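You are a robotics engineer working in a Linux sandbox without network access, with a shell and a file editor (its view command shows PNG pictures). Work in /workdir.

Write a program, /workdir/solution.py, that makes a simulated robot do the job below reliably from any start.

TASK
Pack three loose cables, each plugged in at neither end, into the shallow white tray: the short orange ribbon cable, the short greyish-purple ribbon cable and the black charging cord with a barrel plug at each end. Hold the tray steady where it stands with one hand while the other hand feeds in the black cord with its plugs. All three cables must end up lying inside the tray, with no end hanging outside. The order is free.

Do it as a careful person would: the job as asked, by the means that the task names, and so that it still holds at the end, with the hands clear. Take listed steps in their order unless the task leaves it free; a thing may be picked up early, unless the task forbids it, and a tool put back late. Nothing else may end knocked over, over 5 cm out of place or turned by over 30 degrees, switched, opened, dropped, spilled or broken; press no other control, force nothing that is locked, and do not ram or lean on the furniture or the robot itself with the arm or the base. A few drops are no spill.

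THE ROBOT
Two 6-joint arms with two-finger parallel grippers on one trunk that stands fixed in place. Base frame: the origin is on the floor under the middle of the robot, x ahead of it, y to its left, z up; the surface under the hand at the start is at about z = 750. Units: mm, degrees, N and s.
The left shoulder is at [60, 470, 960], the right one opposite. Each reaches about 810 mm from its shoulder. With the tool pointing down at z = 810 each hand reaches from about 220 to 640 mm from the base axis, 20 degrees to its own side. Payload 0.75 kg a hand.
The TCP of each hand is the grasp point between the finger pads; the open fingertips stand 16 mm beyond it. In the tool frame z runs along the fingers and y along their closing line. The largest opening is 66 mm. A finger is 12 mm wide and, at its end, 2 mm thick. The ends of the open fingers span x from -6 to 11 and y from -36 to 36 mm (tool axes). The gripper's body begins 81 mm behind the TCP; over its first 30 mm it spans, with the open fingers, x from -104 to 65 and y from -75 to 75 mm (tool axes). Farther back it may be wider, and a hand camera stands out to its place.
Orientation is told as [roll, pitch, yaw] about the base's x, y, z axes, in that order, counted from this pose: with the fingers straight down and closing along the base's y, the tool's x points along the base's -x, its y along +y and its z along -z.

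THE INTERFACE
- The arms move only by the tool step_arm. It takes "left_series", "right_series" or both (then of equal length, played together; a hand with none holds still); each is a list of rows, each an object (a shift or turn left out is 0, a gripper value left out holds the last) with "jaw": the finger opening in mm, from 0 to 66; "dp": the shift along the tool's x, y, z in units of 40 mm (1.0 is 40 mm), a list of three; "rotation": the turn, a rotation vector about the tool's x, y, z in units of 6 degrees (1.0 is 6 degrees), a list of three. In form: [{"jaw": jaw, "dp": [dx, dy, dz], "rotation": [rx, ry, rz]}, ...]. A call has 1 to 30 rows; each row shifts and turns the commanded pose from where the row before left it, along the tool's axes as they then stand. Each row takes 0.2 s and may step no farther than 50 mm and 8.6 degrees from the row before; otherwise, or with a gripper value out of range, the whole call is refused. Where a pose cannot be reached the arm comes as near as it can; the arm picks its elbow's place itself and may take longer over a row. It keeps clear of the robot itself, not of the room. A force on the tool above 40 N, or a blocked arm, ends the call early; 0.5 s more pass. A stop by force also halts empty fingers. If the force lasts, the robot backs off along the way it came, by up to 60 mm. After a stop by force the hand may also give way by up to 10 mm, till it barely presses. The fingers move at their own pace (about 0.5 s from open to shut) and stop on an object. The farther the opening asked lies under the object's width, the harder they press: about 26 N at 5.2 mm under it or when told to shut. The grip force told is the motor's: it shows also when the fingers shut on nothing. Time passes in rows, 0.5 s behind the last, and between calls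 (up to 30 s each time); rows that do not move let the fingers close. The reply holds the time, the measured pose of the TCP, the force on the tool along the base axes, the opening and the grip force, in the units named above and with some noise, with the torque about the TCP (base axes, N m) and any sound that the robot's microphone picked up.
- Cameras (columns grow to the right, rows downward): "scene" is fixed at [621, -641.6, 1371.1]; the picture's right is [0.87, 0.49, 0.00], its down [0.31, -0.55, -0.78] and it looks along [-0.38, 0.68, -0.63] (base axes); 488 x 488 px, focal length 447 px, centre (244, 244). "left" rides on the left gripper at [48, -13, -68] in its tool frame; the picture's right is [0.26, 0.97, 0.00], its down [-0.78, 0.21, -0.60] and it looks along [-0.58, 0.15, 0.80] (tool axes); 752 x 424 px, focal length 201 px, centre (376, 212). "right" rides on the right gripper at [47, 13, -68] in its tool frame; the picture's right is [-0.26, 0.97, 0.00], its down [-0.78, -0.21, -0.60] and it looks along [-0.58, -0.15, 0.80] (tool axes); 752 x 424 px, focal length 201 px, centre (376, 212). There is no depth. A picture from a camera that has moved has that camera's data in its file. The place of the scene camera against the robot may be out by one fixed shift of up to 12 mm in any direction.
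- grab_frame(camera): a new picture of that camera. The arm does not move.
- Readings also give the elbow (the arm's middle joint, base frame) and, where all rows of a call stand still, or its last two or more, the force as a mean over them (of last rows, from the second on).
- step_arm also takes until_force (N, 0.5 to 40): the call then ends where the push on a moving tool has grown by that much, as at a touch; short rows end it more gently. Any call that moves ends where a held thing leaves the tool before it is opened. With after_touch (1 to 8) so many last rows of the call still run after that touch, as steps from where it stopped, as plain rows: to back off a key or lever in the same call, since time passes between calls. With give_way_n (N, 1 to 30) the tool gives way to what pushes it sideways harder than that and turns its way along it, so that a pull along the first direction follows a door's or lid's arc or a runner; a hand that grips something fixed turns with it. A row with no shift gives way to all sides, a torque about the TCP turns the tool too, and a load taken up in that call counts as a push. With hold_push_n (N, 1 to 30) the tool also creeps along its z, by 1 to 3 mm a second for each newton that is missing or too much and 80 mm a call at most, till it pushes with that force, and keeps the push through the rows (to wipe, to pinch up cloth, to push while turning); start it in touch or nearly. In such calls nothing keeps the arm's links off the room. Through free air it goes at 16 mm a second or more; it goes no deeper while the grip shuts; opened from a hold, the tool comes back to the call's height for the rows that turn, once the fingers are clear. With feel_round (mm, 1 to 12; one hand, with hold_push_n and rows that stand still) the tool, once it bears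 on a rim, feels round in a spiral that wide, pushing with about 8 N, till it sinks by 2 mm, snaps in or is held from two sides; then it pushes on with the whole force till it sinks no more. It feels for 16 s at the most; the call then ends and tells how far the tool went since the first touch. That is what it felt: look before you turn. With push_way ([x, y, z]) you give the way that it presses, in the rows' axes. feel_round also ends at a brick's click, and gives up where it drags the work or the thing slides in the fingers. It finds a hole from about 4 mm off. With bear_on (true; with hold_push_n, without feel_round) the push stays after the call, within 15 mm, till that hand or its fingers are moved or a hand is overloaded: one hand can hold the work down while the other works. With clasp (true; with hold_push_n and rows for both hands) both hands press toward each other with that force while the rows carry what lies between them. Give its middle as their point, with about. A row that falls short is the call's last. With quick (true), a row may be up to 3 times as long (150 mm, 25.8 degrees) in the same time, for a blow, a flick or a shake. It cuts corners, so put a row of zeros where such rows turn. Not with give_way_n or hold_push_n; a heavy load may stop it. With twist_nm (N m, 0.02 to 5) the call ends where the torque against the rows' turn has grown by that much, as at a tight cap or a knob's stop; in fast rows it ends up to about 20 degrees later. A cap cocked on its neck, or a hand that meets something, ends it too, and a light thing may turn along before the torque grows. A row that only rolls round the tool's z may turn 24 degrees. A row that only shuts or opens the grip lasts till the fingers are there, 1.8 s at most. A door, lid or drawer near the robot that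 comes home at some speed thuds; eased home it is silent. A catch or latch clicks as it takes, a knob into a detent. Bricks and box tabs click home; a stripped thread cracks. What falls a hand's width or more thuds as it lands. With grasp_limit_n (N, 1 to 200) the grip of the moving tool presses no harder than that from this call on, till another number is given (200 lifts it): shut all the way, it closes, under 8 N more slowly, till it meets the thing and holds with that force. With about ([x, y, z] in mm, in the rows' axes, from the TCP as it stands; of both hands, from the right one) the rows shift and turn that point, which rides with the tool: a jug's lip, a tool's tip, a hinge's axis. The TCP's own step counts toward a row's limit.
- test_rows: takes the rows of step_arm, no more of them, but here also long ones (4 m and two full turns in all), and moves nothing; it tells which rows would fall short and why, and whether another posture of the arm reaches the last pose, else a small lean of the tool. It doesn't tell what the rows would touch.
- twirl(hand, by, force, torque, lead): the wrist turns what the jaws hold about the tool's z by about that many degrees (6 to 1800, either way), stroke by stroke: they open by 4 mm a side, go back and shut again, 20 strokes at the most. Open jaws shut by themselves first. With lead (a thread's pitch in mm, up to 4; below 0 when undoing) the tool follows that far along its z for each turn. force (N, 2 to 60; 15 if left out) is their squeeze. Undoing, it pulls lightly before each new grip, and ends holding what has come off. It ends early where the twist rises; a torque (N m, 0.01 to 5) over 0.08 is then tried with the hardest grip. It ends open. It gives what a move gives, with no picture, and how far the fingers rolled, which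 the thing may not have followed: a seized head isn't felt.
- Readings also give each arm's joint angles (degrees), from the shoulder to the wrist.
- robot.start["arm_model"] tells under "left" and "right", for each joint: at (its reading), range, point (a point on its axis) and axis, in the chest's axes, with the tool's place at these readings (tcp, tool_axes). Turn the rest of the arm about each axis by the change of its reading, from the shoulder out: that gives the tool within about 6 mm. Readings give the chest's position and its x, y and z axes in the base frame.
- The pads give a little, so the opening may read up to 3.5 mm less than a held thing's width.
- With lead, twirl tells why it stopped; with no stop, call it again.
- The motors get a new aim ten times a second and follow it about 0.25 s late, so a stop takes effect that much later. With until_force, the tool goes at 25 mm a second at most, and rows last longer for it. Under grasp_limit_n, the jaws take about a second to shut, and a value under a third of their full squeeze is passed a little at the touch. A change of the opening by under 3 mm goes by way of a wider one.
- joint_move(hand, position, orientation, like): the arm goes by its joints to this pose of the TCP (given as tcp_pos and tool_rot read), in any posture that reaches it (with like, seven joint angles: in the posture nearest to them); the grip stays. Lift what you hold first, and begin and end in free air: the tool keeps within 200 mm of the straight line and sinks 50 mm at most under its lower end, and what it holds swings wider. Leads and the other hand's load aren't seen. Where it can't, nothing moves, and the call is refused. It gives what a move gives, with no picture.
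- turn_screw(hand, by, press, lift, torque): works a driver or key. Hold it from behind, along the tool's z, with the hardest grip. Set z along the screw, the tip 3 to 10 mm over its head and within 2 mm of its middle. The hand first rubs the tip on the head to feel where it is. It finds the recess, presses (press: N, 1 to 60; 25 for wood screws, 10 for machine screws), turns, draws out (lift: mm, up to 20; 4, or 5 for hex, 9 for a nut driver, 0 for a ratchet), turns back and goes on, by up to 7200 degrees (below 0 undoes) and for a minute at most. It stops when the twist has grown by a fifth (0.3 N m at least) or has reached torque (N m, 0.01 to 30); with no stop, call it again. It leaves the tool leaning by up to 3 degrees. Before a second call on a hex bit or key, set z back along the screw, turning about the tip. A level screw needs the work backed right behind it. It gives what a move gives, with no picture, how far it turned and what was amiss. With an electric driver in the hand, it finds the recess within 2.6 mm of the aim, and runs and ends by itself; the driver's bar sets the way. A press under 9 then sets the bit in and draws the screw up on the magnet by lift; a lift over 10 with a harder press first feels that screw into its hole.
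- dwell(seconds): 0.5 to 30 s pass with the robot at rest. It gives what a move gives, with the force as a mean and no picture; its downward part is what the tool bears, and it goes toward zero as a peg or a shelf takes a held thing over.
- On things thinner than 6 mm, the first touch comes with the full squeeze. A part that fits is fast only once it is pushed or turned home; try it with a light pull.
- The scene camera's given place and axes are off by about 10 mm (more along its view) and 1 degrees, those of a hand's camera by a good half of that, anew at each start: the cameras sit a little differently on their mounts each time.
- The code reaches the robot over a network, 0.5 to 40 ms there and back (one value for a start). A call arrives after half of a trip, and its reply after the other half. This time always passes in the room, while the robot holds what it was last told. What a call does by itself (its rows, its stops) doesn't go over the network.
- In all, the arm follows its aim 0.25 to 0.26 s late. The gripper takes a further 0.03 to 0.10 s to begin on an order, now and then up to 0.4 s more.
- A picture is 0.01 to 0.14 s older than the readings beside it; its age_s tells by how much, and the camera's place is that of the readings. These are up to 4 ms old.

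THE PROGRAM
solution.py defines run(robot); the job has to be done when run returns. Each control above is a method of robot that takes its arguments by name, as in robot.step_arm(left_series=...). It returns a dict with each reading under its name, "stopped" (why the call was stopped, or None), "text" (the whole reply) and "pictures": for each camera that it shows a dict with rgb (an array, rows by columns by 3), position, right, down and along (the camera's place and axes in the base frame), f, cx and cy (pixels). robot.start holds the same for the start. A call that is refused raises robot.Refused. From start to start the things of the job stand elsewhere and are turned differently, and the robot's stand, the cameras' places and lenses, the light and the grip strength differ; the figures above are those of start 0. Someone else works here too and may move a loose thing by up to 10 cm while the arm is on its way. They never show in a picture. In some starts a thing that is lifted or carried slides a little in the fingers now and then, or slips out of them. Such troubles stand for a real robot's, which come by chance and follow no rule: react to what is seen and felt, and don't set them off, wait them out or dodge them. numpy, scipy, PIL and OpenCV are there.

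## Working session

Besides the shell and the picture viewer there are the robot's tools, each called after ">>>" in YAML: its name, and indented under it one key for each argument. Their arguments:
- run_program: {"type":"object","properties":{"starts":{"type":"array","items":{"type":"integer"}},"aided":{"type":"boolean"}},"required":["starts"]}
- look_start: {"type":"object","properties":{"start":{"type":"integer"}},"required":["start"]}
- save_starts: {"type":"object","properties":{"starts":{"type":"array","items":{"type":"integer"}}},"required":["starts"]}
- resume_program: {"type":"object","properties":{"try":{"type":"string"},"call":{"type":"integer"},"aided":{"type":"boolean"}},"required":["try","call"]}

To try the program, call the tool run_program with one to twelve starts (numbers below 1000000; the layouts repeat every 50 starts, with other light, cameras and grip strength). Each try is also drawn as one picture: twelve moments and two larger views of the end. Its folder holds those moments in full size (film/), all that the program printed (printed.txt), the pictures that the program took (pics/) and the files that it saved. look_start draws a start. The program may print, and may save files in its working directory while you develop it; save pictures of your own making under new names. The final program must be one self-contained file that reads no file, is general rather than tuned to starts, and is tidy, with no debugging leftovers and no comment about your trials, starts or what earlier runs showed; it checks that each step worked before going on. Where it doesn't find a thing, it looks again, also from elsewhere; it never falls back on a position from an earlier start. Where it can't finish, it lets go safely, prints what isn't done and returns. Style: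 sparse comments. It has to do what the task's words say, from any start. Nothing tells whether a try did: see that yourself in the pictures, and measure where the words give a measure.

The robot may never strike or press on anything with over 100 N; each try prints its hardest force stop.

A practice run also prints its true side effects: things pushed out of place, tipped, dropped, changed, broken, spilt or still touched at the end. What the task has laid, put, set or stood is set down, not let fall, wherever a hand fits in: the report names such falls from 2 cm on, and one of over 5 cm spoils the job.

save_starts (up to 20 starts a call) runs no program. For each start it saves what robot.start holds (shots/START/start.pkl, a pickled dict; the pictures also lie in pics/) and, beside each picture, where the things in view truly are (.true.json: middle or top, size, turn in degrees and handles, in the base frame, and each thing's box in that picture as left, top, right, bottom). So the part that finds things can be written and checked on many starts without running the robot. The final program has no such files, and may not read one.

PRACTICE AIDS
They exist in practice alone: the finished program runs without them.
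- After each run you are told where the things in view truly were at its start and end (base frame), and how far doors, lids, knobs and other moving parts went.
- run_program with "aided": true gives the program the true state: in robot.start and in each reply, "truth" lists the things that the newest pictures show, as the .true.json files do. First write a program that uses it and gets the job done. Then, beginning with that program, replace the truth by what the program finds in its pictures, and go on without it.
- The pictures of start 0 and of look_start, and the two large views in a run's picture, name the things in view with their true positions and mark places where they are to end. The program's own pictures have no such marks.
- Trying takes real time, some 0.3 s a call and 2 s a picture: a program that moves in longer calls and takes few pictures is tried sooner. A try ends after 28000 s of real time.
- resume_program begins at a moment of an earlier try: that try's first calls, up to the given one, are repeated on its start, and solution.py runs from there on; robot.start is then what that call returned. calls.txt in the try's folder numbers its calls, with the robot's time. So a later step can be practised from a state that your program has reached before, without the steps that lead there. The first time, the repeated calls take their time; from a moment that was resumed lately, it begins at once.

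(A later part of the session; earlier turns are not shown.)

```bash
cd /workdir; ls; ls runs | tail -12; wc -l src/*.py; cat dev/lg.sh
```

```text
cal
dev
pics
runs
shots
solution.py
src
src_018
src_020
start0
v
020_start20
020_start21
020_start22
020_start23
020_start24
020_start25
021_start11
021_start12
021_start20
021_start26
021_start27
021_start29
   80 src/10_head.py
  136 src/20_arm.py
   56 src/25_shape.py
  212 src/30_view.py
  260 src/40_rig.py
   93 src/45_look.py
  108 src/50_find.py
  163 src/55_trace.py
  183 src/58_scene.py
   61 src/60_carry.py
   51 src/65_hold.py
  459 src/70_job.py
   13 src/90_run.py
 1875 total
#!/bin/bash
for d in "$@"; do echo "== $d"; grep -v "joints allow a turn" $d/log.txt | sed 's/  */ /g; s/\[ /[/g; s/\. / /g; s/\.\]/]/g' | awk '/^[0-9]+ [0-9]+s w /{printf " | w%s z%s", $4,$6; next}{printf "\n%s", substr($0,1,135)}' | head -${N:-60}; echo; done
```

```bash
cd /workdir; cat src/10_head.py src/20_arm.py src/25_shape.py src/30_view.py
```

```text
"""Packs two ribbon cables and a charging cord into a tray.

All lengths are mm in the base frame. A pose is (point, axes) of a hand's fingertips.
"""
from collections import namedtuple
from contextlib import suppress
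from itertools import product

import cv2
import numpy as np
from scipy import ndimage
from scipy.optimize import least_squares
from scipy.spatial import cKDTree
from scipy.spatial.transform import Rotation

TABLE = 750.0
TIP = 16.0
JAW = 17.0
HANDS = ('left', 'right')
JOINTS = [0, 1, 3, 4, 5, 6]
DOWN = np.diag([-1.0, 1.0, -1.0])
UP = np.array([0.0, 0.0, 1.0])
STILL = {'dp': [0, 0, 0]}


class Trouble(Exception):
    """A step could not be done."""


class Stuck(Trouble):
    """A ribbon hangs on the fingers."""


def turn(v):
    return Rotation.from_rotvec(v).as_matrix()


def turn_of(R):
    return Rotation.from_matrix(R).as_rotvec()


def rpy(roll, pitch, yaw):
    return Rotation.from_euler('xyz', [roll, pitch, yaw], degrees=True).as_matrix() @ DOWN


def norm(v):
    return np.linalg.norm(v, axis=-1)


def unit(v):
    v = np.asarray(v, float)
    return v / (norm(v)[..., None] + 1e-9)


def wrap(degrees):
    return (degrees + 180.0) % 360.0 - 180.0


def heading(v):
    return np.degrees(np.arctan2(v[..., 1], v[..., 0]))


def way(degrees):
    a = np.radians(degrees)
    return np.stack([np.cos(a), np.sin(a), 0 * a], -1)


def at_height(p, z):
    return np.array([p[0], p[1], z], float)


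def run_length(points):
    return np.r_[0.0, np.cumsum(norm(np.diff(points, axis=0)))]


def resample(points, step):
    s = run_length(points)
    t = np.linspace(0, s[-1], max(2, int(round(s[-1] / step)) + 1))
    return np.stack([np.interp(t, s, c) for c in np.asarray(points).T], -1)


class Arm:
    """Kinematics of one arm, with its calibrated joint offsets and friction."""

    def __init__(self, start, hand):
        model = start['arm_model'][hand]
        chest = np.array(start['chest position'])
        self.hand = hand
        self.side = 1.0 if hand == 'left' else -1.0
        self.zero = np.radians(np.array(model['at'])[JOINTS])
        self.limits = np.radians(np.array(model['range'])[JOINTS])
        self.points = np.array(model['point'])[JOINTS] + chest
        self.axes = unit(np.array(model['axis'])[JOINTS])
        self.axes0 = Rotation.from_matrix(np.array(model['tool_axes']).T).as_matrix()
        self.tip0 = np.array(model['tcp']) + chest + TIP * self.axes0[:, 2]
        self.shoulder = self.points[1]
        self.upper = norm(self.points[2] - self.points[1])
        self.fore = norm(self.points[4] - self.points[2])
        self.tool = norm(self.tip0 - self.points[4])
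        self.cross = np.array([np.cross(a, np.eye(3)).T for a in self.axes])
        self.cross2 = self.cross @ self.cross
        self.offset = np.zeros(6)
        self.mount = np.zeros(6)
        self.lag = np.radians([[-0.2, -0.9, -0.4, -0.2, -0.35, -0.25], [0.2, 0.55, 0.6, 0.2, 0.25, 0.25]])
        self.run = np.zeros(6)
        self.read(start)
        self.resync()
        self.camera = self.camera_place(start['pictures'][hand])

    def forward(self, q):
        """Fingertip point, tool axes, Jacobian and joint places."""
        a = (q - self.zero)[:, None, None]
        turns = np.eye(3) + np.sin(a) * self.cross + (1 - np.cos(a)) * self.cross2
        R, t, axes, points = np.eye(3), np.zeros(3), [], []
        for Q, axis, c in zip(turns, self.axes, self.points):
            axes.append(R @ axis)
            points.append(R @ c + t)
            t, R = t + R @ (c - Q @ c), R @ Q
        p, axes, points = R @ self.tip0 + t, np.array(axes), np.array(points)
        return p, R @ self.axes0, np.vstack([np.cross(axes, p - points).T, axes.T]), points

    def inverse(self, p, R, q):
        for _ in range(40):
            now, axes, J, _ = self.forward(q)
            error = np.r_[(p - now) / 300, turn_of(R @ axes.T)]
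            if norm(error) < 1e-5:
                return q
            J = np.vstack([J[:3] / 300, J[3:]])
            step = np.linalg.solve(J.T @ J + 1e-5 * np.eye(6), J.T @ error)
            q = q + step * min(1.0, 0.4 / np.abs(step).max())
        return None

    def solve(self, p, R):
        """Elbow-up, wrist-down joint angles for many poses at once; NaN where out of reach."""
        p, R = np.broadcast_arrays(np.asarray(p, float)[..., None], R)
        d = p[..., 0] - self.tool * R[..., 2] - self.shoulder
        azimuth = np.arctan2(d[..., 1], d[..., 0])
        reach, bend = norm(d), np.arctan2(60, 300)
        with np.errstate(invalid='ignore'):
            inner = np.arccos((self.upper ** 2 + reach ** 2 - self.fore ** 2) / (2 * self.upper * reach))
            elbow = np.arccos((reach ** 2 - self.upper ** 2 - self.fore ** 2) / (2 * self.upper * self.fore))
        lean = np.arctan2(norm(d[..., :2]), d[..., 2]) - inner
        out = way(np.degrees(azimuth))
        across = np.cross(UP, out)
        fore = np.sin(lean + elbow)[..., None] * out + np.cos(lean + elbow)[..., None] * UP
        under = np.cross(across, fore)
        z = R[..., 2]
        roll = np.arctan2(-(z * across).sum(-1), (z * under).sum(-1))
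        hinge = np.cos(roll)[..., None] * across + np.sin(roll)[..., None] * under
        spin = np.arctan2((hinge * R[..., 0]).sum(-1), (hinge * R[..., 1]).sum(-1))
        pitch = np.arccos(np.clip((z * fore).sum(-1), -1, 1))
        s = -self.side
        return np.stack([s * azimuth, lean - bend, elbow + bend, -s * roll, pitch, s * spin], -1)

    def strain(self, q):
        """0 for an easy posture, rising toward the joints' limits; inf beyond them."""
        q = np.degrees(q)
        margins = np.stack([0.65 * (q[..., 2] - 36), 165 - q[..., 2], 1.3 * (69 - q[..., 1]), 122 - q[..., 4],
                            q[..., 4] - 8, 2 * (130 - np.abs(q[..., 3])), 2 * (171 - np.abs(q[..., 5]))], -1)
        margins = np.nan_to_num(margins, nan=-1.0)
        cost = np.maximum(0, 1 - margins / 22) ** 2 + 3 * np.maximum(0, 1 - margins / 9) ** 2
        return np.where(margins.min(-1) < 0, np.inf, cost.sum(-1))

    def read(self, reply):
        h = self.hand
        R = rpy(*reply[h + '_tool_rot'])
        rough = np.radians(np.array(reply[h + '_joint angles'])[JOINTS])
        self.told = (np.array(reply[h + '_tcp_pos'], float), R)
        fine = self.inverse(self.told[0] + TIP * R[:, 2], R, rough)
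        self.q = rough if fine is None or np.abs(fine - rough).max() > 0.02 else fine
        self.force = np.array(reply[h + '_force'])
        self.width = reply[h + '_gripper_width']
        self.grip = reply[h + '_grip_force']

    def camera_place(self, picture):
        axes = Rotation.from_matrix(np.array([picture[k] for k in ('right', 'down', 'along')]).T).as_matrix()
        p, R = self.forward(self.q)[:2]
        return R.T @ (np.array(picture['position']) - p), R.T @ axes

    def resync(self):
        self.command = self.told
        self.aim = self.q.copy()
        self.push, self.bias = np.zeros((2, 6))

    def pose(self):
        return self.forward(self.q + self.offset)[:2]

    def goal(self):
        return self.forward(self.aim + self.offset)[:2]

    def lags(self, q):
        """How far each joint trails when it runs down and up; the shoulder trails more the farther out it works."""
        out = self.upper * np.sin(q[1] + 0.2) + self.fore * np.sin(q[1] + q[2])
        return self.lag - np.outer([0.028, 0.01], np.eye(6)[1]) * np.clip((out - 200) / 370, 0, 1.1) ** 2

    def learn_lag(self):
        """Learns from a move through free air. The robot shortens rows that near itself, and the command with them."""
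        if norm(self.pose()[0] - self.goal()[0]) > 13:
            self.rows_to(self.q, self.push)
            return
        error = self.aim + self.push + self.bias - self.q - self.lags(self.aim)
        for j in np.flatnonzero(np.abs(self.run) > 0.015):
            up = int(self.run[j] > 0)
            self.lag[up, j] = np.clip(self.lag[up, j] + 0.35 * error[up, j], *((-0.03, 0.0), (0.0, 0.02))[up])

    def rows_to(self, aim, push):
        """The rows that take the commanded pose to these joint readings, led by push."""
        self.aim, self.push = aim, push
        p, R = self.forward(aim + push + self.bias)[:2]
        p = p - TIP * R[:, 2]
        (p0, R0), self.command = self.command, (p, R)
        spin = turn_of(R0.T @ R)
        n = int(max(norm(p - p0) / 46, np.degrees(norm(spin)) / 8.2)) + 1
        return [{'dp': ((R0 @ turn(spin * i / n)).T @ (p - p0) / (40 * n)).tolist(),
                 'rotation': (np.degrees(spin) / (6 * n)).tolist()} for i in range(n)]


def box(x, y, z):
    return np.array([[a, b, c] for a in x for b in y for c in z], float)


def hand_solids(jaw, bulge=24):
    """Convex parts of a gripper as corner points, from the fingertips in tool axes."""
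    solids = [box((-32, 32), (-77, 77), (-115, -87)), box((-33, 33), (-33, 33), (-235, -110)),
              box((-113, -30), (-30, 30), (-157, -100)), box((25, 66), (-24, 24), (-106, -78))]
    for s in (-1, 1):
        y = s * jaw / 2
        solids.append(np.vstack([box((-3, 8), (y, y + s * 3), (0,)), box((-17, 19), (y, y + s * 17), (-38,)),
                                 box((-25, 26), (y, y + s * bulge), (-57, -90))]))
    return solids


def finger_edges(jaw):
    """Points on the outer edges of both fingers."""
    return np.vstack([box((-3 - 0.37 * d, 8 + 0.29 * d), np.array([-1, 1]) * (jaw / 2 + 3 + 0.37 * d), (-d,))
                      for d in range(0, 41, 5)])


def hand_balls(jaw):
    """Balls (x, y, z, radius) that cover a gripper, in the same axes."""
    balls = [(0, y, -101, 27) for y in (-58, -30, 0, 30, 58)]
    balls += [(0, 0, z, 38) for z in (-135, -175, -215)]
    balls += [(x, y, z, 27) for x, z in ((-88, -124), (-55, -134)) for y in (-8, 8)]
    balls += [(50, y, -92, 16) for y in (-10, 10)]
    for s in (-1, 1):
        y = s * jaw / 2
        balls += [(2, y + s * 2, -7, 7), (2, y + s * 5, -20, 13), (1, y + s * 9, -37, 20)]
        balls += [(x, y + s * 12, -64, 20) for x in (-10, 12)]
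    return np.array(balls, float)


def balls_at(p, R, jaw):
    balls = hand_balls(jaw)
    return np.asarray(p)[..., None, :] + balls[:, :3] @ np.swapaxes(R, -1, -2), balls[:, 3]


def forearm_balls(arm, q):
    points = arm.forward(q)[3]
    t = np.linspace(0, 1, 8)[:, None]
    return points[2] * (1 - t) + points[4] * t, np.full(8, 36.0)


def slab_gap(centres, radii):
    """Distance to the plate that the arms stand on."""
    d = np.stack([centres[..., 0] - 177, centres[..., 2] - 835], -1)
    return (norm(np.maximum(d, 0)) - radii).min(-1)


def gap_between(a, b):
    squares = (a[0] ** 2).sum(-1)[..., None] + (b[0] ** 2).sum(-1) - 2 * a[0] @ b[0].T
    return (np.sqrt(squares.clip(0)) - a[1][:, None] - b[1]).min((-1, -2))


class Grid:
    """A top-down raster; columns run along x and rows along y."""

    def __init__(self, low, high, step):
        self.low, self.step = np.array(low[:2], float), step
        self.size = tuple(int(n) for n in np.ceil((np.array(high[:2]) - self.low) / step))

    def world(self, cells):
        return self.low + np.asarray(cells) * self.step

    def cells(self, points):
        return (np.asarray(points)[..., :2] - self.low) / self.step

    def points(self, z):
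        rows, columns = np.mgrid[:self.size[1], :self.size[0]]
        return np.dstack([self.world(np.dstack([columns, rows])), np.full(rows.shape, z)])

    def where(self, mask):
        return self.world(np.argwhere(mask)[:, ::-1])


class View:
    """A hand camera's picture, with its calibrated place and the pixels that the arms leave free."""

    def __init__(self, picture, arm, other):
        self.rgb = np.asarray(picture['rgb'], np.float32)
        f = picture['f']
        self.K = np.array([[f, 0, picture['cx'] - 0.5], [0, f, picture['cy'] - 0.5], [0, 0, 1]])
        self.arm, self.other = arm, other
        self.q, self.jaw, self.other_q, self.other_jaw = arm.q, arm.width, other.q, other.width
        self.on_tool = arm.camera_place(picture)
        self.place(arm.offset, arm.mount)
        self.mask_arms()

    def place(self, offset, mount):
        p, R = self.arm.forward(self.q + offset)[:2]
        self.tool = (p, R)
        self.eye = p + R @ (self.on_tool[0] + mount[:3])
        self.axes = R @ turn(mount[3:]) @ self.on_tool[1]

    def mask_arms(self):
        p, R = self.tool
        solids = [p + s @ R.T for s in hand_solids(self.jaw, 30)[-2:]]
        p, R, _, joints = self.other.forward(self.other_q + self.other.offset)
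        solids += [p + s @ R.T for s in hand_solids(self.other_jaw)]
        cube = box(*[(-34, 34)] * 3)
        solids += [np.vstack([joints[i] + cube, joints[j] + cube]) for i, j in ((1, 2), (2, 4))]
        solids.append(box((-100, 178), (-700, 700), (768, 835)))
        hidden = np.zeros(self.rgb.shape[:2], np.uint8)
        for solid in solids:
            c = (solid - self.eye) @ self.axes
            front, back = c[c[:, 2] > 4], c[c[:, 2] <= 4]
            if len(front) == 0:
                continue
            cuts = [a + (b - a) * (a[2] - 4) / (a[2] - b[2]) for a in front for b in back]
            c = np.vstack([front] + cuts) @ self.K.T
            cv2.fillConvexPoly(hidden, cv2.convexHull((c[:, :2] / c[:, 2:]).astype(np.int32)), 1)
        self.free = cv2.dilate(hidden, disc(4)) == 0
        self.on_tray = self.by_tray = np.zeros_like(self.free)

    def outline(self, tray):
        """Marks the pixels that show the tray, and those that show it or the shadow at its foot."""
        self.on_tray = self.silhouette(np.vstack([tray.sides(-2, z) for z in (TABLE + 1, tray.RIM)]))
        self.by_tray = self.on_tray | self.silhouette(tray.sides(7, TABLE))

    def silhouette(self, points):
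        pixels, inside = self.project(points), np.zeros(self.free.shape, np.uint8)
        if (pixels != -99).all():
            cv2.fillConvexPoly(inside, cv2.convexHull(pixels.astype(np.int32)), 1)
        return (inside > 0) & self.free

    def project(self, points):
        c = (points - self.eye) @ self.axes @ self.K.T
        return np.where(c[..., 2:] > 10, c[..., :2] / np.maximum(c[..., 2:], 10), -99.0)

    def hit(self, pixels, z):
        rays = np.c_[pixels, np.ones(len(pixels))] @ np.linalg.inv(self.K).T @ self.axes.T
        return self.eye + rays * (z - self.eye[2]) / rays[:, 2:]

    def nearness(self):
        """For each pixel, one over the table's distance along the camera's axis."""
        rows, columns = np.indices(self.rgb.shape[:2], np.float32)
        a, b, c = self.axes[2] @ np.linalg.inv(self.K) / (TABLE - self.eye[2])
        return (a * columns + b * rows + c).astype(np.float32)

    def sample(self, image, points):
        """The image's values at these points, NaN where they aren't seen."""
        uv = self.project(points)
        return ndimage.map_coordinates(image, [uv[..., 1], uv[..., 0]], order=1, cval=np.nan)

    def flatten(self, image, grid, z, outside=np.nan):
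        plane = np.c_[np.eye(3)[:, :2] * grid.step, at_height(grid.low, z) - self.eye]
        H = self.K @ self.axes.T @ plane
        flat = cv2.warpPerspective(image, H, grid.size, flags=cv2.INTER_LINEAR | cv2.WARP_INVERSE_MAP,
                                   borderValue=(outside,) * 3)
        depth = H[2, 0] * np.arange(grid.size[0]) + H[2, 1] * np.arange(grid.size[1])[:, None] + H[2, 2]
        flat[depth < 10] = outside
        return flat

    def masked(self, image):
        return np.where(self.free, image, np.nan).astype(np.float32)


def disc(radius):
    return cv2.getStructuringElement(cv2.MORPH_ELLIPSE, (2 * radius + 1, 2 * radius + 1))


def blur(image, mask, sigma):
    mask = mask.astype(np.float32)
    return (cv2.GaussianBlur(np.nan_to_num(image) * mask, (0, 0), sigma)
            / (cv2.GaussianBlur(mask, (0, 0), sigma) + 1e-4))


def grain_features(view):
    """Upright SIFT features of the table top: places, pixels and descriptors."""
    grid = Grid((170, view.eye[1] - 380), (680, view.eye[1] + 380), 1.0)
    top = view.rgb.max(2)
    coloured = ((top - view.rgb.min(2) > 0.2 * top) & (top > 45)).astype(np.uint8)
    grey = np.where(cv2.erode(coloured, disc(2)) > 0, np.log(view.rgb.mean(2) + 5), np.nan)
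    grey = view.flatten(view.masked(grey), grid, TABLE)
    seen = np.isfinite(grey) & (norm(grid.points(TABLE) - view.eye) < 460)
    detail = blur(grey, seen, 1.2) - blur(grey, seen, 8)
    detail = detail / np.sqrt(blur(detail ** 2, seen, 14) + 0.004 ** 2) * seen
    image = np.clip(128 + 40 * detail, 0, 255).astype(np.uint8)
    sift = cv2.SIFT_create(nfeatures=2500, contrastThreshold=0.02)
    keys = {k.pt: k for k in sift.detect(image, cv2.erode(seen.astype(np.uint8), disc(5)))}
    if len(keys) < 20:
        return None
    for key in keys.values():
        key.angle = 0
    keys, descriptors = sift.compute(image, list(keys.values()))
    places = grid.world([k.pt for k in keys])
    pixels = view.project(np.c_[places, np.full(len(places), TABLE)])
    return places.astype(np.float32), pixels, unit(descriptors).astype(np.float32)


def match_features(a, b):
    if a is None or b is None:
        return None
    likeness = a[2] @ b[2].T
    for k in (0, 1):
        likeness[np.abs(a[0][:, None, k] - b[0][None, :, k]) > 80] = 0
    rows = np.arange(len(likeness))
    best = likeness.argmax(1)
    first = likeness[rows, best].copy()
    likeness[rows, best] = 0
    rows = rows[1 - first < 0.55 * (1 - likeness.max(1))]
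    if len(rows) < 14:
        return None
    agree = cv2.findHomography(a[0][rows], b[0][best[rows]], cv2.RANSAC, 2.0)[1]
    rows = rows[agree[:, 0] > 0]
    if len(rows) < 14:
        return None
    rows = rows[np.linspace(0, len(rows) - 1, min(len(rows), 60)).astype(int)]
    return a[1][rows], b[1][best[rows]]


def matches(views):
    for view in views:
        if not hasattr(view, 'features'):
            view.features = grain_features(view)
    pairs = [(a, b, match_features(a.features, b.features)) for i, a in enumerate(views) for b in views[:i]]
    return [pair for pair in pairs if pair[2] is not None]


def adjust(pairs, place, spread, rounds):
    """Finds the values for place under which matched features meet on the table; returns the misfit."""
    def misfit(x):
        place(x * spread)
        errors = []
        for a, b, (u, v) in pairs:
            p, q = a.hit(u, TABLE), b.hit(v, TABLE)
            errors.append((p - q)[:, :2] * (500 / (norm(p - a.eye) + norm(q - b.eye)))[:, None])
        return np.vstack(errors).ravel()

    x, units = np.zeros(len(spread)), np.eye(len(spread))
    for _ in range(rounds):
        r = misfit(x)
        J = np.array([(misfit(x + 1e-3 * e) - r) / 1e-3 for e in units]).T
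        w = 0.1 / (1 + (r / max(0.7, 2 * np.median(np.abs(r)))) ** 2)
        x = x - np.linalg.solve(J.T @ (J * w[:, None]) + units, J.T @ (r * w) + x)
    return np.median(norm(misfit(x).reshape(-1, 2)))


def calibrate(views, arms):
    """Fits joint offsets and camera mounts so that all views agree on the table; returns the misfit."""
    def place(x):
        for arm, (offset, mount) in zip(arms, x.reshape(2, 2, 6)):
            arm.offset, arm.mount = offset, mount
        for view in views:
            view.place(view.arm.offset, view.arm.mount)

    pairs = matches(views)
    if any(sum(arm in (a.arm, b.arm) for a, b, _ in pairs) < 12 for arm in arms):
        return np.inf
    spread = np.r_[np.radians([0.8, 0.4, 0.4, 3, 1.5, 2.5]), 5, 5, 5, np.radians([0.5] * 3)]
    error = adjust(pairs, place, np.tile(spread, 2), 8)
    for view in views:
        view.mask_arms()
    return error


def align(views):
    """Takes up the play of the joints, so that these views agree on the table."""
    def place(x):
        for view, play in zip(views, x.reshape(-1, 6)):
            view.place(view.arm.offset + play, view.arm.mount)

    pairs = matches(views)
    if pairs:
        adjust(pairs, place, np.tile(np.radians([0.1, 0.15, 0.15, 0.3, 0.3, 0.3]), len(views)), 4)
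```

```bash
cd /workdir; cat src/40_rig.py src/45_look.py src/50_find.py
```

```text
def leaning(lean, yaw):
    """Tool axes for a yaw, with the hand's body leaning toward lean (degrees along x and y)."""
    lean, yaw = np.asarray(lean, float), np.asarray(yaw, float)
    tilt = np.radians(np.stack([-lean[..., 1], lean[..., 0], 0 * lean[..., 0]], -1))
    spin = np.radians(yaw)[..., None] * UP
    return (turn(tilt.reshape(-1, 3)).reshape(tilt.shape + (3,))
            @ turn(spin.reshape(-1, 3)).reshape(spin.shape + (3,)) @ DOWN)


def hovering(p, R):
    """The point back along the fingers from which they come down to p."""
    return p - R[..., 2] * np.maximum(35, (TABLE + 55 - p[2]) / -R[..., 2, 2:])


def withdrawn(p, R):
    """The point to which the fingers are drawn up from p."""
    back = unit(UP - R[..., 2])
    return p + back * np.maximum(40, (TABLE + 72 - p[2]) / back[..., 2:])


LEANS = np.array([(x, y) for x in range(-49, 50, 7) for y in range(-49, 50, 7) if np.hypot(x, y) < 52], float)


class Rig:
    """Both arms: planning clear postures, moving and looking."""

    def __init__(self, robot):
        self.robot = robot
        self.arms = [Arm(robot.start, hand) for hand in HANDS]
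        self.left, self.right = self.arms
        self.random = np.random.default_rng(0)

    def other(self, arm):
        return self.right if arm is self.left else self.left

    def snap(self, arm):
        picture = self.robot.grab_frame(camera=arm.hand)['pictures'][arm.hand]
        return View(picture, arm, self.other(arm))

    def send(self, rows, **options):
        """Plays rows {arm: [...]} in as few calls as may be."""
        count = max(len(r) for r in rows.values())
        rows = {arm: r + [STILL] * (count - len(r)) for arm, r in rows.items()}
        for i in range(0, count, 30):
            reply = self.robot.step_arm(**{arm.hand + '_series': r[i:i + 30] for arm, r in rows.items()}, **options)
            for arm in self.arms:
                arm.read(reply)
            if reply['stopped']:
                for arm in rows:
                    arm.resync()
                raise Trouble(reply['stopped'])

    def rows_along(self, arm, path, speed):
        """Eased rows through joint postures, leading each joint by its friction."""
        path = np.vstack([arm.aim + arm.offset, path])
        cost = [0.0]
        for a, b in zip(path[:-1], path[1:]):
            poses = [arm.forward(a + t * (b - a))[:2] for t in np.linspace(0, 1, 4)]
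            cost.append(1e-6 + sum(max(norm(p - o) / speed, np.degrees(norm(turn_of(O.T @ R))) / min(6.0, speed / 2.5))
                                   for (o, O), (p, R) in zip(poses[:-1], poses[1:])))
        cost = np.cumsum(cost)
        n = int(np.ceil(cost[-1])) + 2
        weights = np.minimum(np.arange(1, n + 1), np.arange(n, 0, -1)).clip(max=3)
        while cost[-1] * weights.max() / weights.sum() > 1.02:
            n += 1
            weights = np.minimum(np.arange(1, n + 1), np.arange(n, 0, -1)).clip(max=3)
        times = cost[-1] * np.cumsum(weights) / weights.sum()
        rows, arm.run = [], np.zeros(6)
        for q in np.stack([np.interp(times, cost, c) for c in path.T], -1) - arm.offset:
            step = q - arm.aim
            arm.run = np.where(step * arm.run >= 0, arm.run + step, step)
            low, high = arm.lags(q)
            push = np.where(np.abs(arm.run) > 0.01, np.where(step > 0, high, low),
                            np.clip(arm.push + 4 * step, low, high))
            rows += arm.rows_to(q, push)
        return rows

    def play(self, paths, speed=28.0, jaw=None, wait=0, free=True):
        rows = {arm: self.rows_along(arm, path, speed) + [STILL] * wait for arm, path in paths.items()}
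        if jaw is not None:
            for r in rows.values():
                r[0]['jaw'] = float(jaw)
        self.send(rows)
        for arm in paths if free else ():
            arm.learn_lag()

    def settle(self, arm, within=2.2):
        """Nudges the joints that keep the fingertips from where they were sent."""
        for _ in range(3):
            if norm(arm.pose()[0] - arm.goal()[0]) < within:
                break
            error = arm.aim - arm.q
            off = norm(arm.forward(arm.q)[2][:3].T) * np.abs(error) > 1.2
            low, high = arm.lags(arm.aim)
            arm.bias = np.clip(arm.bias + 0.8 * error * off, -0.05, 0.05)
            push = np.where(off, 0.6 * np.where(error > 0, high, low) + 0.4 * arm.push, arm.push)
            self.send({arm: arm.rows_to(arm.aim, push) + [STILL]})
        if norm(arm.pose()[0] - arm.goal()[0]) > 9:
            raise Trouble('the %s hand does not get to its place' % arm.hand)

    def jaws(self, arm, width, wait=2, **options):
        self.send({arm: [{'jaw': float(width)}] + [STILL] * wait}, **options)

    def joints(self, arm, p, R):
        q = arm.solve(p, R)
        q = None if np.isnan(q).any() else arm.inverse(p, R, q)
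        if q is None:
            raise Trouble('a pose is out of reach')
        return q

    def line(self, arm, p, R=None):
        """Postures along the straight line from the present aim."""
        p0, R0 = arm.goal()
        spin = np.zeros(3) if R is None else turn_of(R0.T @ R)
        q, path = arm.aim + arm.offset, []
        for t in np.linspace(0, 1, int(norm(p - p0) / 12) + 2)[1:]:
            q = arm.inverse(p0 + t * (p - p0), R0 @ turn(t * spin), q)
            if q is None:
                raise Trouble('a line leaves the reach')
            path.append(q.clip(*(arm.limits + [0.04, -0.04]).T))
        return path

    def slide(self, arm, p, R=None, speed=12.0, **options):
        self.play({arm: self.line(arm, p, R)}, speed, **options)

    def obstacle(self, arm, q=None):
        """The balls of the other arm."""
        other = self.other(arm)
        q = other.q + other.offset if q is None else q
        hand, forearm = balls_at(*other.forward(q)[:2], other.width), forearm_balls(other, q)
        return np.vstack([hand[0], forearm[0]]), np.r_[hand[1], forearm[1]]

    def awkwardness(self, arm, p, R, jaw, obstacle=None):
        """Cost of poses by joint limits and nearness to the plate, the table and the other arm."""
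        q = arm.solve(p, R)
        centres, radii = balls_at(p, R, jaw)
        body = radii > 14
        gap = np.minimum(slab_gap(centres, radii) - 6, (centres[..., body, 2] - radii[body]).min(-1) - TABLE + 6)
        others, sizes = self.obstacle(arm) if obstacle is None else obstacle
        near = cKDTree(centres.reshape(-1, 3)[::3]).query(others, distance_upper_bound=170)[0] < 170
        if near.any():
            gap = np.minimum(gap, gap_between((centres, radii), (others[near], sizes[near])) - 8)
        return q, arm.strain(q) + np.where(gap < 0, np.inf, 2 * np.maximum(0, 1 - gap / 22) ** 2)

    def plan(self, arm, points, yaws, jaw, tray, ends=(1.0, 0.5)):
        """The easiest postures through fingertip points and yaws, leaning as needed: cost and leans."""
        points, yaws = np.asarray(points, float), np.asarray(yaws, float)
        obstacle = self.obstacle(arm)
        change = norm(LEANS[:, None] - LEANS)
        change = np.where(change < 15, (change / 20) ** 2, np.inf)
        total, back, before = None, [], None
        for i, (p, yaw) in enumerate(zip(points, yaws)):
            R = leaning(LEANS, np.full(len(LEANS), yaw))
            q, cost = self.awkwardness(arm, p, R, jaw, obstacle)
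            gap = tray.finger_gap(p, R, jaw if i in (0, len(points) - 1) else 5)
            cost = cost + np.where(gap < 0.5, np.inf, 2 * np.maximum(0, 1 - gap / 6) ** 2)
            weight = ends[0] if i == 0 else ends[1] if i == len(points) - 1 else 0.15
            across = np.abs(LEANS @ way(yaw + 90)[:2])
            cost = cost + weight * ((norm(LEANS) / 35) ** 2 + (across / (18 if i else 11)) ** 2)
            if i == len(points) - 1:
                cost = cost + 0.3 * self.awkwardness(arm, withdrawn(p, R), R, jaw, obstacle)[1].clip(max=15)
            if i == 0:
                total = cost + 0.3 * self.awkwardness(arm, hovering(p, R), R, jaw, obstacle)[1]
            else:
                jump = np.nan_to_num(np.abs(q[:, None] - before).max(-1), nan=9.0) > 1.2
                steps = total[None] + np.where(jump, np.inf, change)
                back.append(steps.argmin(1))
                total = steps.min(1) + cost
            before = q
            if np.isinf(total.min()):
                return np.inf, None
        picks = [total.argmin()]
        for b in back[::-1]:
            picks.append(b[picks[-1]])
        return total.min(), LEANS[picks[::-1]]

    def is_clear(self, arm, path, floor):
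        obstacle, start = self.obstacle(arm), arm.aim + arm.offset
        for a, b in zip([start] + path[:-1], path):
            for t in np.linspace(0, 1, int(np.abs(b - a).max() / 0.06) + 2)[1:]:
                q = a + t * (b - a)
                p, R = arm.forward(q)[:2]
                hand = balls_at(p, R, arm.width)
                if (p[2] < floor or slab_gap(*hand) < 3 or gap_between(hand, obstacle) < 4
                        or gap_between(forearm_balls(arm, q), obstacle) < 4):
                    return False
        return True

    def way_to(self, arm, q):
        """Postures through free air to q, by a detour if the direct way isn't clear; None if there is none."""
        start = arm.aim + arm.offset
        (p0, R0), (p1, R1) = arm.goal(), arm.forward(q)[:2]
        floor = min(p0[2], p1[2], TABLE + 60) - 4
        aside = np.array([0, arm.side, 0])
        middle = np.array([330, 0, 0])
        for shift in (None, 50 * UP, 40 * UP + 70 * aside, 90 * UP + 140 * aside, 130 * UP + 220 * aside):
            path = [q]
            if shift is not None:
                vias = [arm.inverse(p + shift + (middle - p) * [norm(shift) / 400, 0, 0], R, s)
                        for p, R, s in ((p0, R0, start), (p1, R1, q))]
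                path = [v for v in vias if v is not None and np.isfinite(arm.strain(v))] + path
            if self.is_clear(arm, path, floor):
                return path
        return None

    def travel(self, arm, q, jaw=None, speed=32.0, wait=0):
        path = self.way_to(arm, q)
        if path is None:
            raise Trouble('no clear way for the %s hand' % arm.hand)
        arm.bias = np.zeros(6)
        self.play({arm: path}, speed, jaw, wait)

    def park(self, arm):
        q = self.joints(arm, np.array([340, arm.side * 330 + 50, 930.0]), rpy(0, 0, -arm.side * 20))
        if np.abs(q - arm.aim - arm.offset).max() > 0.02:
            self.travel(arm, q)

    def descend(self, arm, z, push):
        """Lowers the fingertips to z, or till they stall with about this force beyond the friction; tells which."""
        for _ in range(16):
            before = arm.pose()[0][2]
            if before < z + 0.9:
                break
            if arm.force[2] > 16 + push:
                return True
            self.slide(arm, arm.goal()[0] - UP * min(before - z + 0.7, 2.5), speed=4, free=False)
            now = arm.pose()[0][2]
            if arm.force[2] > (5.5 if before - now < 0.5 else 10) + push or arm.goal()[0][2] < now - 9 - push:
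                return True
        return False

    def sink(self, arm, z):
        """Lowers the fingertips to z or to a touch, where the push is taken off so that they can open and shut."""
        if self.descend(arm, z, 1):
            self.send({arm: arm.rows_to(arm.q, 0.8 * arm.push)})

    def let_go(self, arm, opening=JAW):
        """Opens the hand and draws it up clear."""
        for attempt in range(3):
            try:
                if arm.width < opening - 2:
                    self.jaws(arm, opening, wait=1)
                p, R = arm.goal()
                self.slide(arm, p + 16 * unit(3 * UP - R[:, 2]), speed=7)
                self.slide(arm, withdrawn(p, R), speed=16)
                return
            except Trouble:
                if attempt == 2:
                    raise

    def is_empty(self, arm):
        """Rises clear of tall loops and shuts the fingers to feel whether one has come along."""
        p, R = arm.goal()
        with suppress(Trouble):
            path = self.line(arm, p + 22 * unit(UP - R[:, 2]))
            if self.is_clear(arm, path, TABLE):
                self.play({arm: path}, 16.0)
        self.jaws(arm, 0, wait=1, grasp_limit_n=15)
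        return arm.width < 1.4


SURVEY = np.array([(380, 330, 960, 0, 0, 0), (330, 290, 835, 12, -12, -25), (300, 320, 950, 0, 0, -125),
                   (430, 250, 900, -15, 0, 20), (420, 110, 970, -18, 12, 55), (300, 110, 830, 0, 0, 30),
                   (290, 80, 930, 0, 10, -95), (400, 140, 845, 0, 0, -55)], float)


def survey(rig):
    """Looks at the table from many postures with both hands and calibrates the arms on it."""
    views = []
    for attempt in range(3):
        for i in range(len(SURVEY)):
            goals = {}
            for arm, pose in zip(rig.arms, (SURVEY[i], SURVEY[i - 4])):
                x, y, z, lean_x, lean_y, yaw = pose + attempt * np.array([-12, 10, 12, 0, 0, 12])
                s = arm.side
                goals[arm] = rig.joints(arm, np.array([x, s * y + 30, z]), leaning((lean_x, s * lean_y), s * yaw))
            if not views:
                for arm, q in goals.items():
                    rig.travel(arm, q, jaw=0)
            else:
                rig.play({arm: [q] for arm, q in goals.items()}, 36.0, wait=1)
            views += [rig.snap(arm) for arm in rig.arms]
        if calibrate(views[-24:], rig.arms) < 1.3:
            for view in views:
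                view.place(view.arm.offset, view.arm.mount)
            return views
    raise Trouble('the hand cameras could not be calibrated')


def in_sight(eyes, points, centres, radii):
    """Whether the lines from eyes to points pass all balls."""
    rays = points - eyes[:, None]
    to = np.broadcast_to(centres - eyes[:, None], (len(eyes),) + centres.shape[-2:])
    along = np.clip(unit(rays) @ np.swapaxes(to, 1, 2), 0, norm(rays)[..., None])
    return ((to ** 2).sum(-1)[:, None] - along ** 2 > radii ** 2).all(-1)


def outlooks(rig, arm, target, points, distances):
    """Postures that aim the camera at the target: joints, cost, eyes and which points each one sees."""
    place, axes = arm.camera
    ray = unit(axes @ [0, -0.6, 1])
    level = Rotation.align_vectors([-UP], [ray])[0].as_matrix()
    slopes = [(0, 0)] + [t * way(a + t)[:2] for t, n in ((13, 6), (25, 12), (37, 12)) for a in np.arange(n) * 360 / n]
    rolls = np.arange(0, 360, 20) + rig.random.uniform(0, 20)
    R = (leaning(np.repeat(slopes, len(rolls), 0), np.tile(rolls, len(slopes))) @ DOWN) @ level
    eyes = np.vstack([target - d * R @ ray for d in distances])
    R = np.vstack([R] * len(distances))
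    p = eyes - R @ place
    obstacle = rig.obstacle(arm)
    q, cost = rig.awkwardness(arm, p, R, 0, (obstacle[0], obstacle[1] + 6))
    good = np.isfinite(cost) & (p[:, 2] > TABLE + 55)
    q, cost, eyes, p, R = q[good], cost[good], eyes[good], p[good], R[good]
    c = (points - eyes[:, None]) @ (R @ axes)
    seen = (np.abs(c[..., 0]) < 1.5 * c[..., 2]) & (np.abs(c[..., 1]) < 1.02 * c[..., 2])
    fingers, radii = balls_at(p, R, 0)
    seen &= in_sight(eyes, points, fingers[:, -10:], 0.85 * radii[-10:]) & in_sight(eyes, points, *obstacle)
    return q, cost, eyes, seen


def ring(centre, radius):
    spokes = np.vstack([way(np.arange(0, 360, 30)), 0.5 * way(np.arange(0, 360, 60))])
    return at_height(centre, TABLE + 8) + radius * spokes


def watch(rig, arm, points, least):
    """Pictures of these points from eyes that are spread so as to tell heights."""
    middle = at_height((points.min(0) + points.max(0)) / 2, TABLE + 10)
    farthest = at_height(points[norm(points - middle).argmax()], TABLE + 10) - middle
    count = max(least, min(int(norm(farthest) / 75 + 2.9), 6))
    targets = [middle] if count < 5 else [middle, middle + 0.55 * farthest, middle - 0.55 * farthest]
    q, cost, eyes, seen = map(np.concatenate, zip(*[outlooks(rig, arm, t, points, (195, 250)) for t in targets]))
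    rays = eyes[:, None] - points
    slope = (rays[..., :2] / rays[..., 2:]) @ way(np.arange(0, 180, 45))[:, :2].T
    weight = (seen * (235 * rays[..., 2] / norm(rays) ** 2).clip(max=1) ** 3)[..., None]
    terms = np.stack([weight + 0 * slope, weight * slope, weight * slope ** 2])
    known = np.zeros_like(terms[:, 0]) + np.array([0.1, 0, 0.01])[:, None, None]
    views = []
    for _ in range(count + 8):
        if len(views) == count or not np.isfinite(cost).any():
            break
        a, b, c = known[:, None] + terms
        worth = np.log(a * (a * c - b * b)).mean((1, 2))
        i = np.argmax(worth - 0.3 * cost - 0.12 * np.abs(q - arm.aim).max(1))
        cost[i] = np.inf
        if rig.way_to(arm, q[i]) is not None:
            rig.travel(arm, q[i], jaw=0, speed=36.0, wait=1)
            views.append(rig.snap(arm))
            known += terms[:, i]
    if not views:
        raise Trouble('the %s hand finds no place to look from' % arm.hand)
    align(views)
    return views


class Tray:
    HALF = np.array([75.0, 55.0])
    WALL = 2.5
    ROUND = 8.0
    RIM = TABLE + 20

    def __init__(self, x, y, yaw):
        self.centre, self.yaw = np.array([x, y, TABLE]), yaw
        self.axes = way(yaw + np.array([0, 90]))

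    def local(self, points):
        return (np.asarray(points)[..., :2] - self.centre[:2]) @ self.axes[:, :2].T

    def world(self, local, z=TABLE):
        return self.centre + np.asarray(local) @ self.axes + (z - TABLE) * UP

    def outside(self, points):
        """Signed distance from the outer outline."""
        d = np.abs(self.local(points)) - (self.HALF - self.ROUND)
        return norm(np.maximum(d, 0)) + np.minimum(d.max(-1), 0) - self.ROUND

    def finger_gap(self, p, R, jaw):
        """How far fingers at these poses keep from the walls, all inside or all outside."""
        points = p + finger_edges(jaw) @ np.swapaxes(R, -1, -2)
        depth, above = self.outside(points), points[..., 2] - self.RIM
        return np.maximum(np.maximum(depth, above).min(-1), np.maximum(-depth - self.WALL, above).min(-1))

    def sides(self, grow, z):
        """Points along the four straight sides, moved out by grow."""
        t = np.linspace(-0.85, 0.85, 24)[:, None]
        return np.vstack([self.world(s * (self.HALF + grow) * n + t * self.HALF * n[::-1], z)
                          for n in np.eye(2) for s in (-1, 1)])


def sharpness(view, points):
    """How well a view resolves the table at these points."""
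    rays = view.eye - points
    return np.minimum(1.0, (280 * rays[..., 2] / (rays ** 2).sum(-1)).clip(0) ** 3)


def fuse(views, images, grid, z, tray=None):
    """Weighted sum of the views' images on a level, the sum of the weights and that of their squares."""
    points = grid.points(z)
    coarse = cv2.resize(points, None, fx=0.2, fy=0.2, interpolation=cv2.INTER_AREA)
    walls = tray is not None and z < Tray.RIM
    depth = tray.outside(points) if walls else None
    total, weight, squares = np.zeros((3,) + points.shape[:2], np.float32)
    for view, image in zip(views, images):
        flat = view.flatten(image, grid, z)
        seen = np.isfinite(flat)
        if walls:
            at_rim = tray.outside(points + (view.eye - points) * (Tray.RIM - z) / (view.eye[2] - z))
            seen &= np.where(depth < -1, at_rim < -Tray.WALL - 0.5, at_rim > 0.5)
        w = cv2.resize(sharpness(view, coarse).astype(np.float32), grid.size) * seen
        total += w * np.nan_to_num(flat)
        weight += w
        squares += w * w
    return total, weight, squares


def greyness(view):
    top = view.rgb.max(2)
    colour = (top - view.rgb.min(2)) / (top + 1)
    return np.clip((0.33 - colour) / 0.14, 0, 1) * np.clip((top - 35) / 30, 0, 1)


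def find_tray(views, low=(170, -350), high=(640, 520)):
    """A grey rectangle of the tray's size amid colour, then its rim's exact place."""
    grid = Grid(low, high, 3.0)
    total, weight, _ = fuse(views, [v.masked(greyness(v)) for v in views], grid, TABLE + 10)
    grey = (total - 0.5 * weight) / (weight + 0.03)
    patch = Grid((-120, -120), (123, 123), 3.0).points(0)
    best = (0.6, None)
    for yaw in range(0, 180, 4):
        depth = Tray(0, 0, yaw).outside(patch)
        edge, ring = (depth < -3) & (depth > -30), (depth > 5) & (depth < 22)
        kernel = (0.7 * edge / edge.sum() + 0.3 * (depth < 0) / (depth < 0).sum() - ring / ring.sum())
        fit = cv2.filter2D(grey, -1, kernel.astype(np.float32), borderType=cv2.BORDER_CONSTANT)
        _, top, _, cell = cv2.minMaxLoc(fit)
        if top > best[0]:
            best = (top, Tray(*grid.world(cell), yaw))
    return None if best[1] is None else fit_rim(views, best[1])


def fit_rim(views, tray):
    """Moves the tray's outline onto the bright line of its rim; None if that doesn't show."""
    views = sorted(views, key=lambda v: -sharpness(v, tray.centre))[:8]
    images = [v.masked(cv2.GaussianBlur(np.log(v.rgb.min(2) + 12), (0, 0), 0.6)) for v in views]
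    for reach in (7, 4, 3):
        shifts = np.arange(-reach - 3, reach + 3.01, 0.25)
        points = np.array([tray.sides(s - Tray.WALL / 2, Tray.RIM) for s in shifts])
        weights = np.array([sharpness(v, points[0]) for v in views])[:, None]
        profiles = np.array([v.sample(image, points) for v, image in zip(views, images)])
        ridge = 2 * profiles[:, 12:-12] - profiles[:, :-24] - profiles[:, 24:]
        weights = weights * np.isfinite(ridge).all(1, keepdims=True)
        ridge = (np.nan_to_num(ridge).clip(-1, 1) * weights).sum(0) / (weights.sum(0) + 0.1)
        ridge = ridge.reshape(len(ridge), 16, 6).mean(2)
        moves, strength = shifts[12:-12][ridge.argmax(0)], ridge.max(0).clip(0, 0.4)
        middles = [tray.sides(g - Tray.WALL / 2, Tray.RIM).reshape(16, 6, 3).mean(1) for g in (0, 1)]
        rim = middles[0] + moves[:, None] * (middles[1] - middles[0])
        start = np.r_[tray.centre[:2], tray.yaw]
        fit = least_squares(lambda x: np.r_[(Tray(*x).outside(rim) + Tray.WALL / 2) * strength / 0.4,
                                            0.02 * (x - start)], start, loss='cauchy', f_scale=0.7)
        tray = Tray(*fit.x)
    on_rim = (np.abs(tray.outside(rim) + Tray.WALL / 2) < 1.5) & (strength > 0.12)
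    return tray if on_rim.sum() >= 8 and on_rim.reshape(2, 8).sum(1).min() >= 2 else None
```

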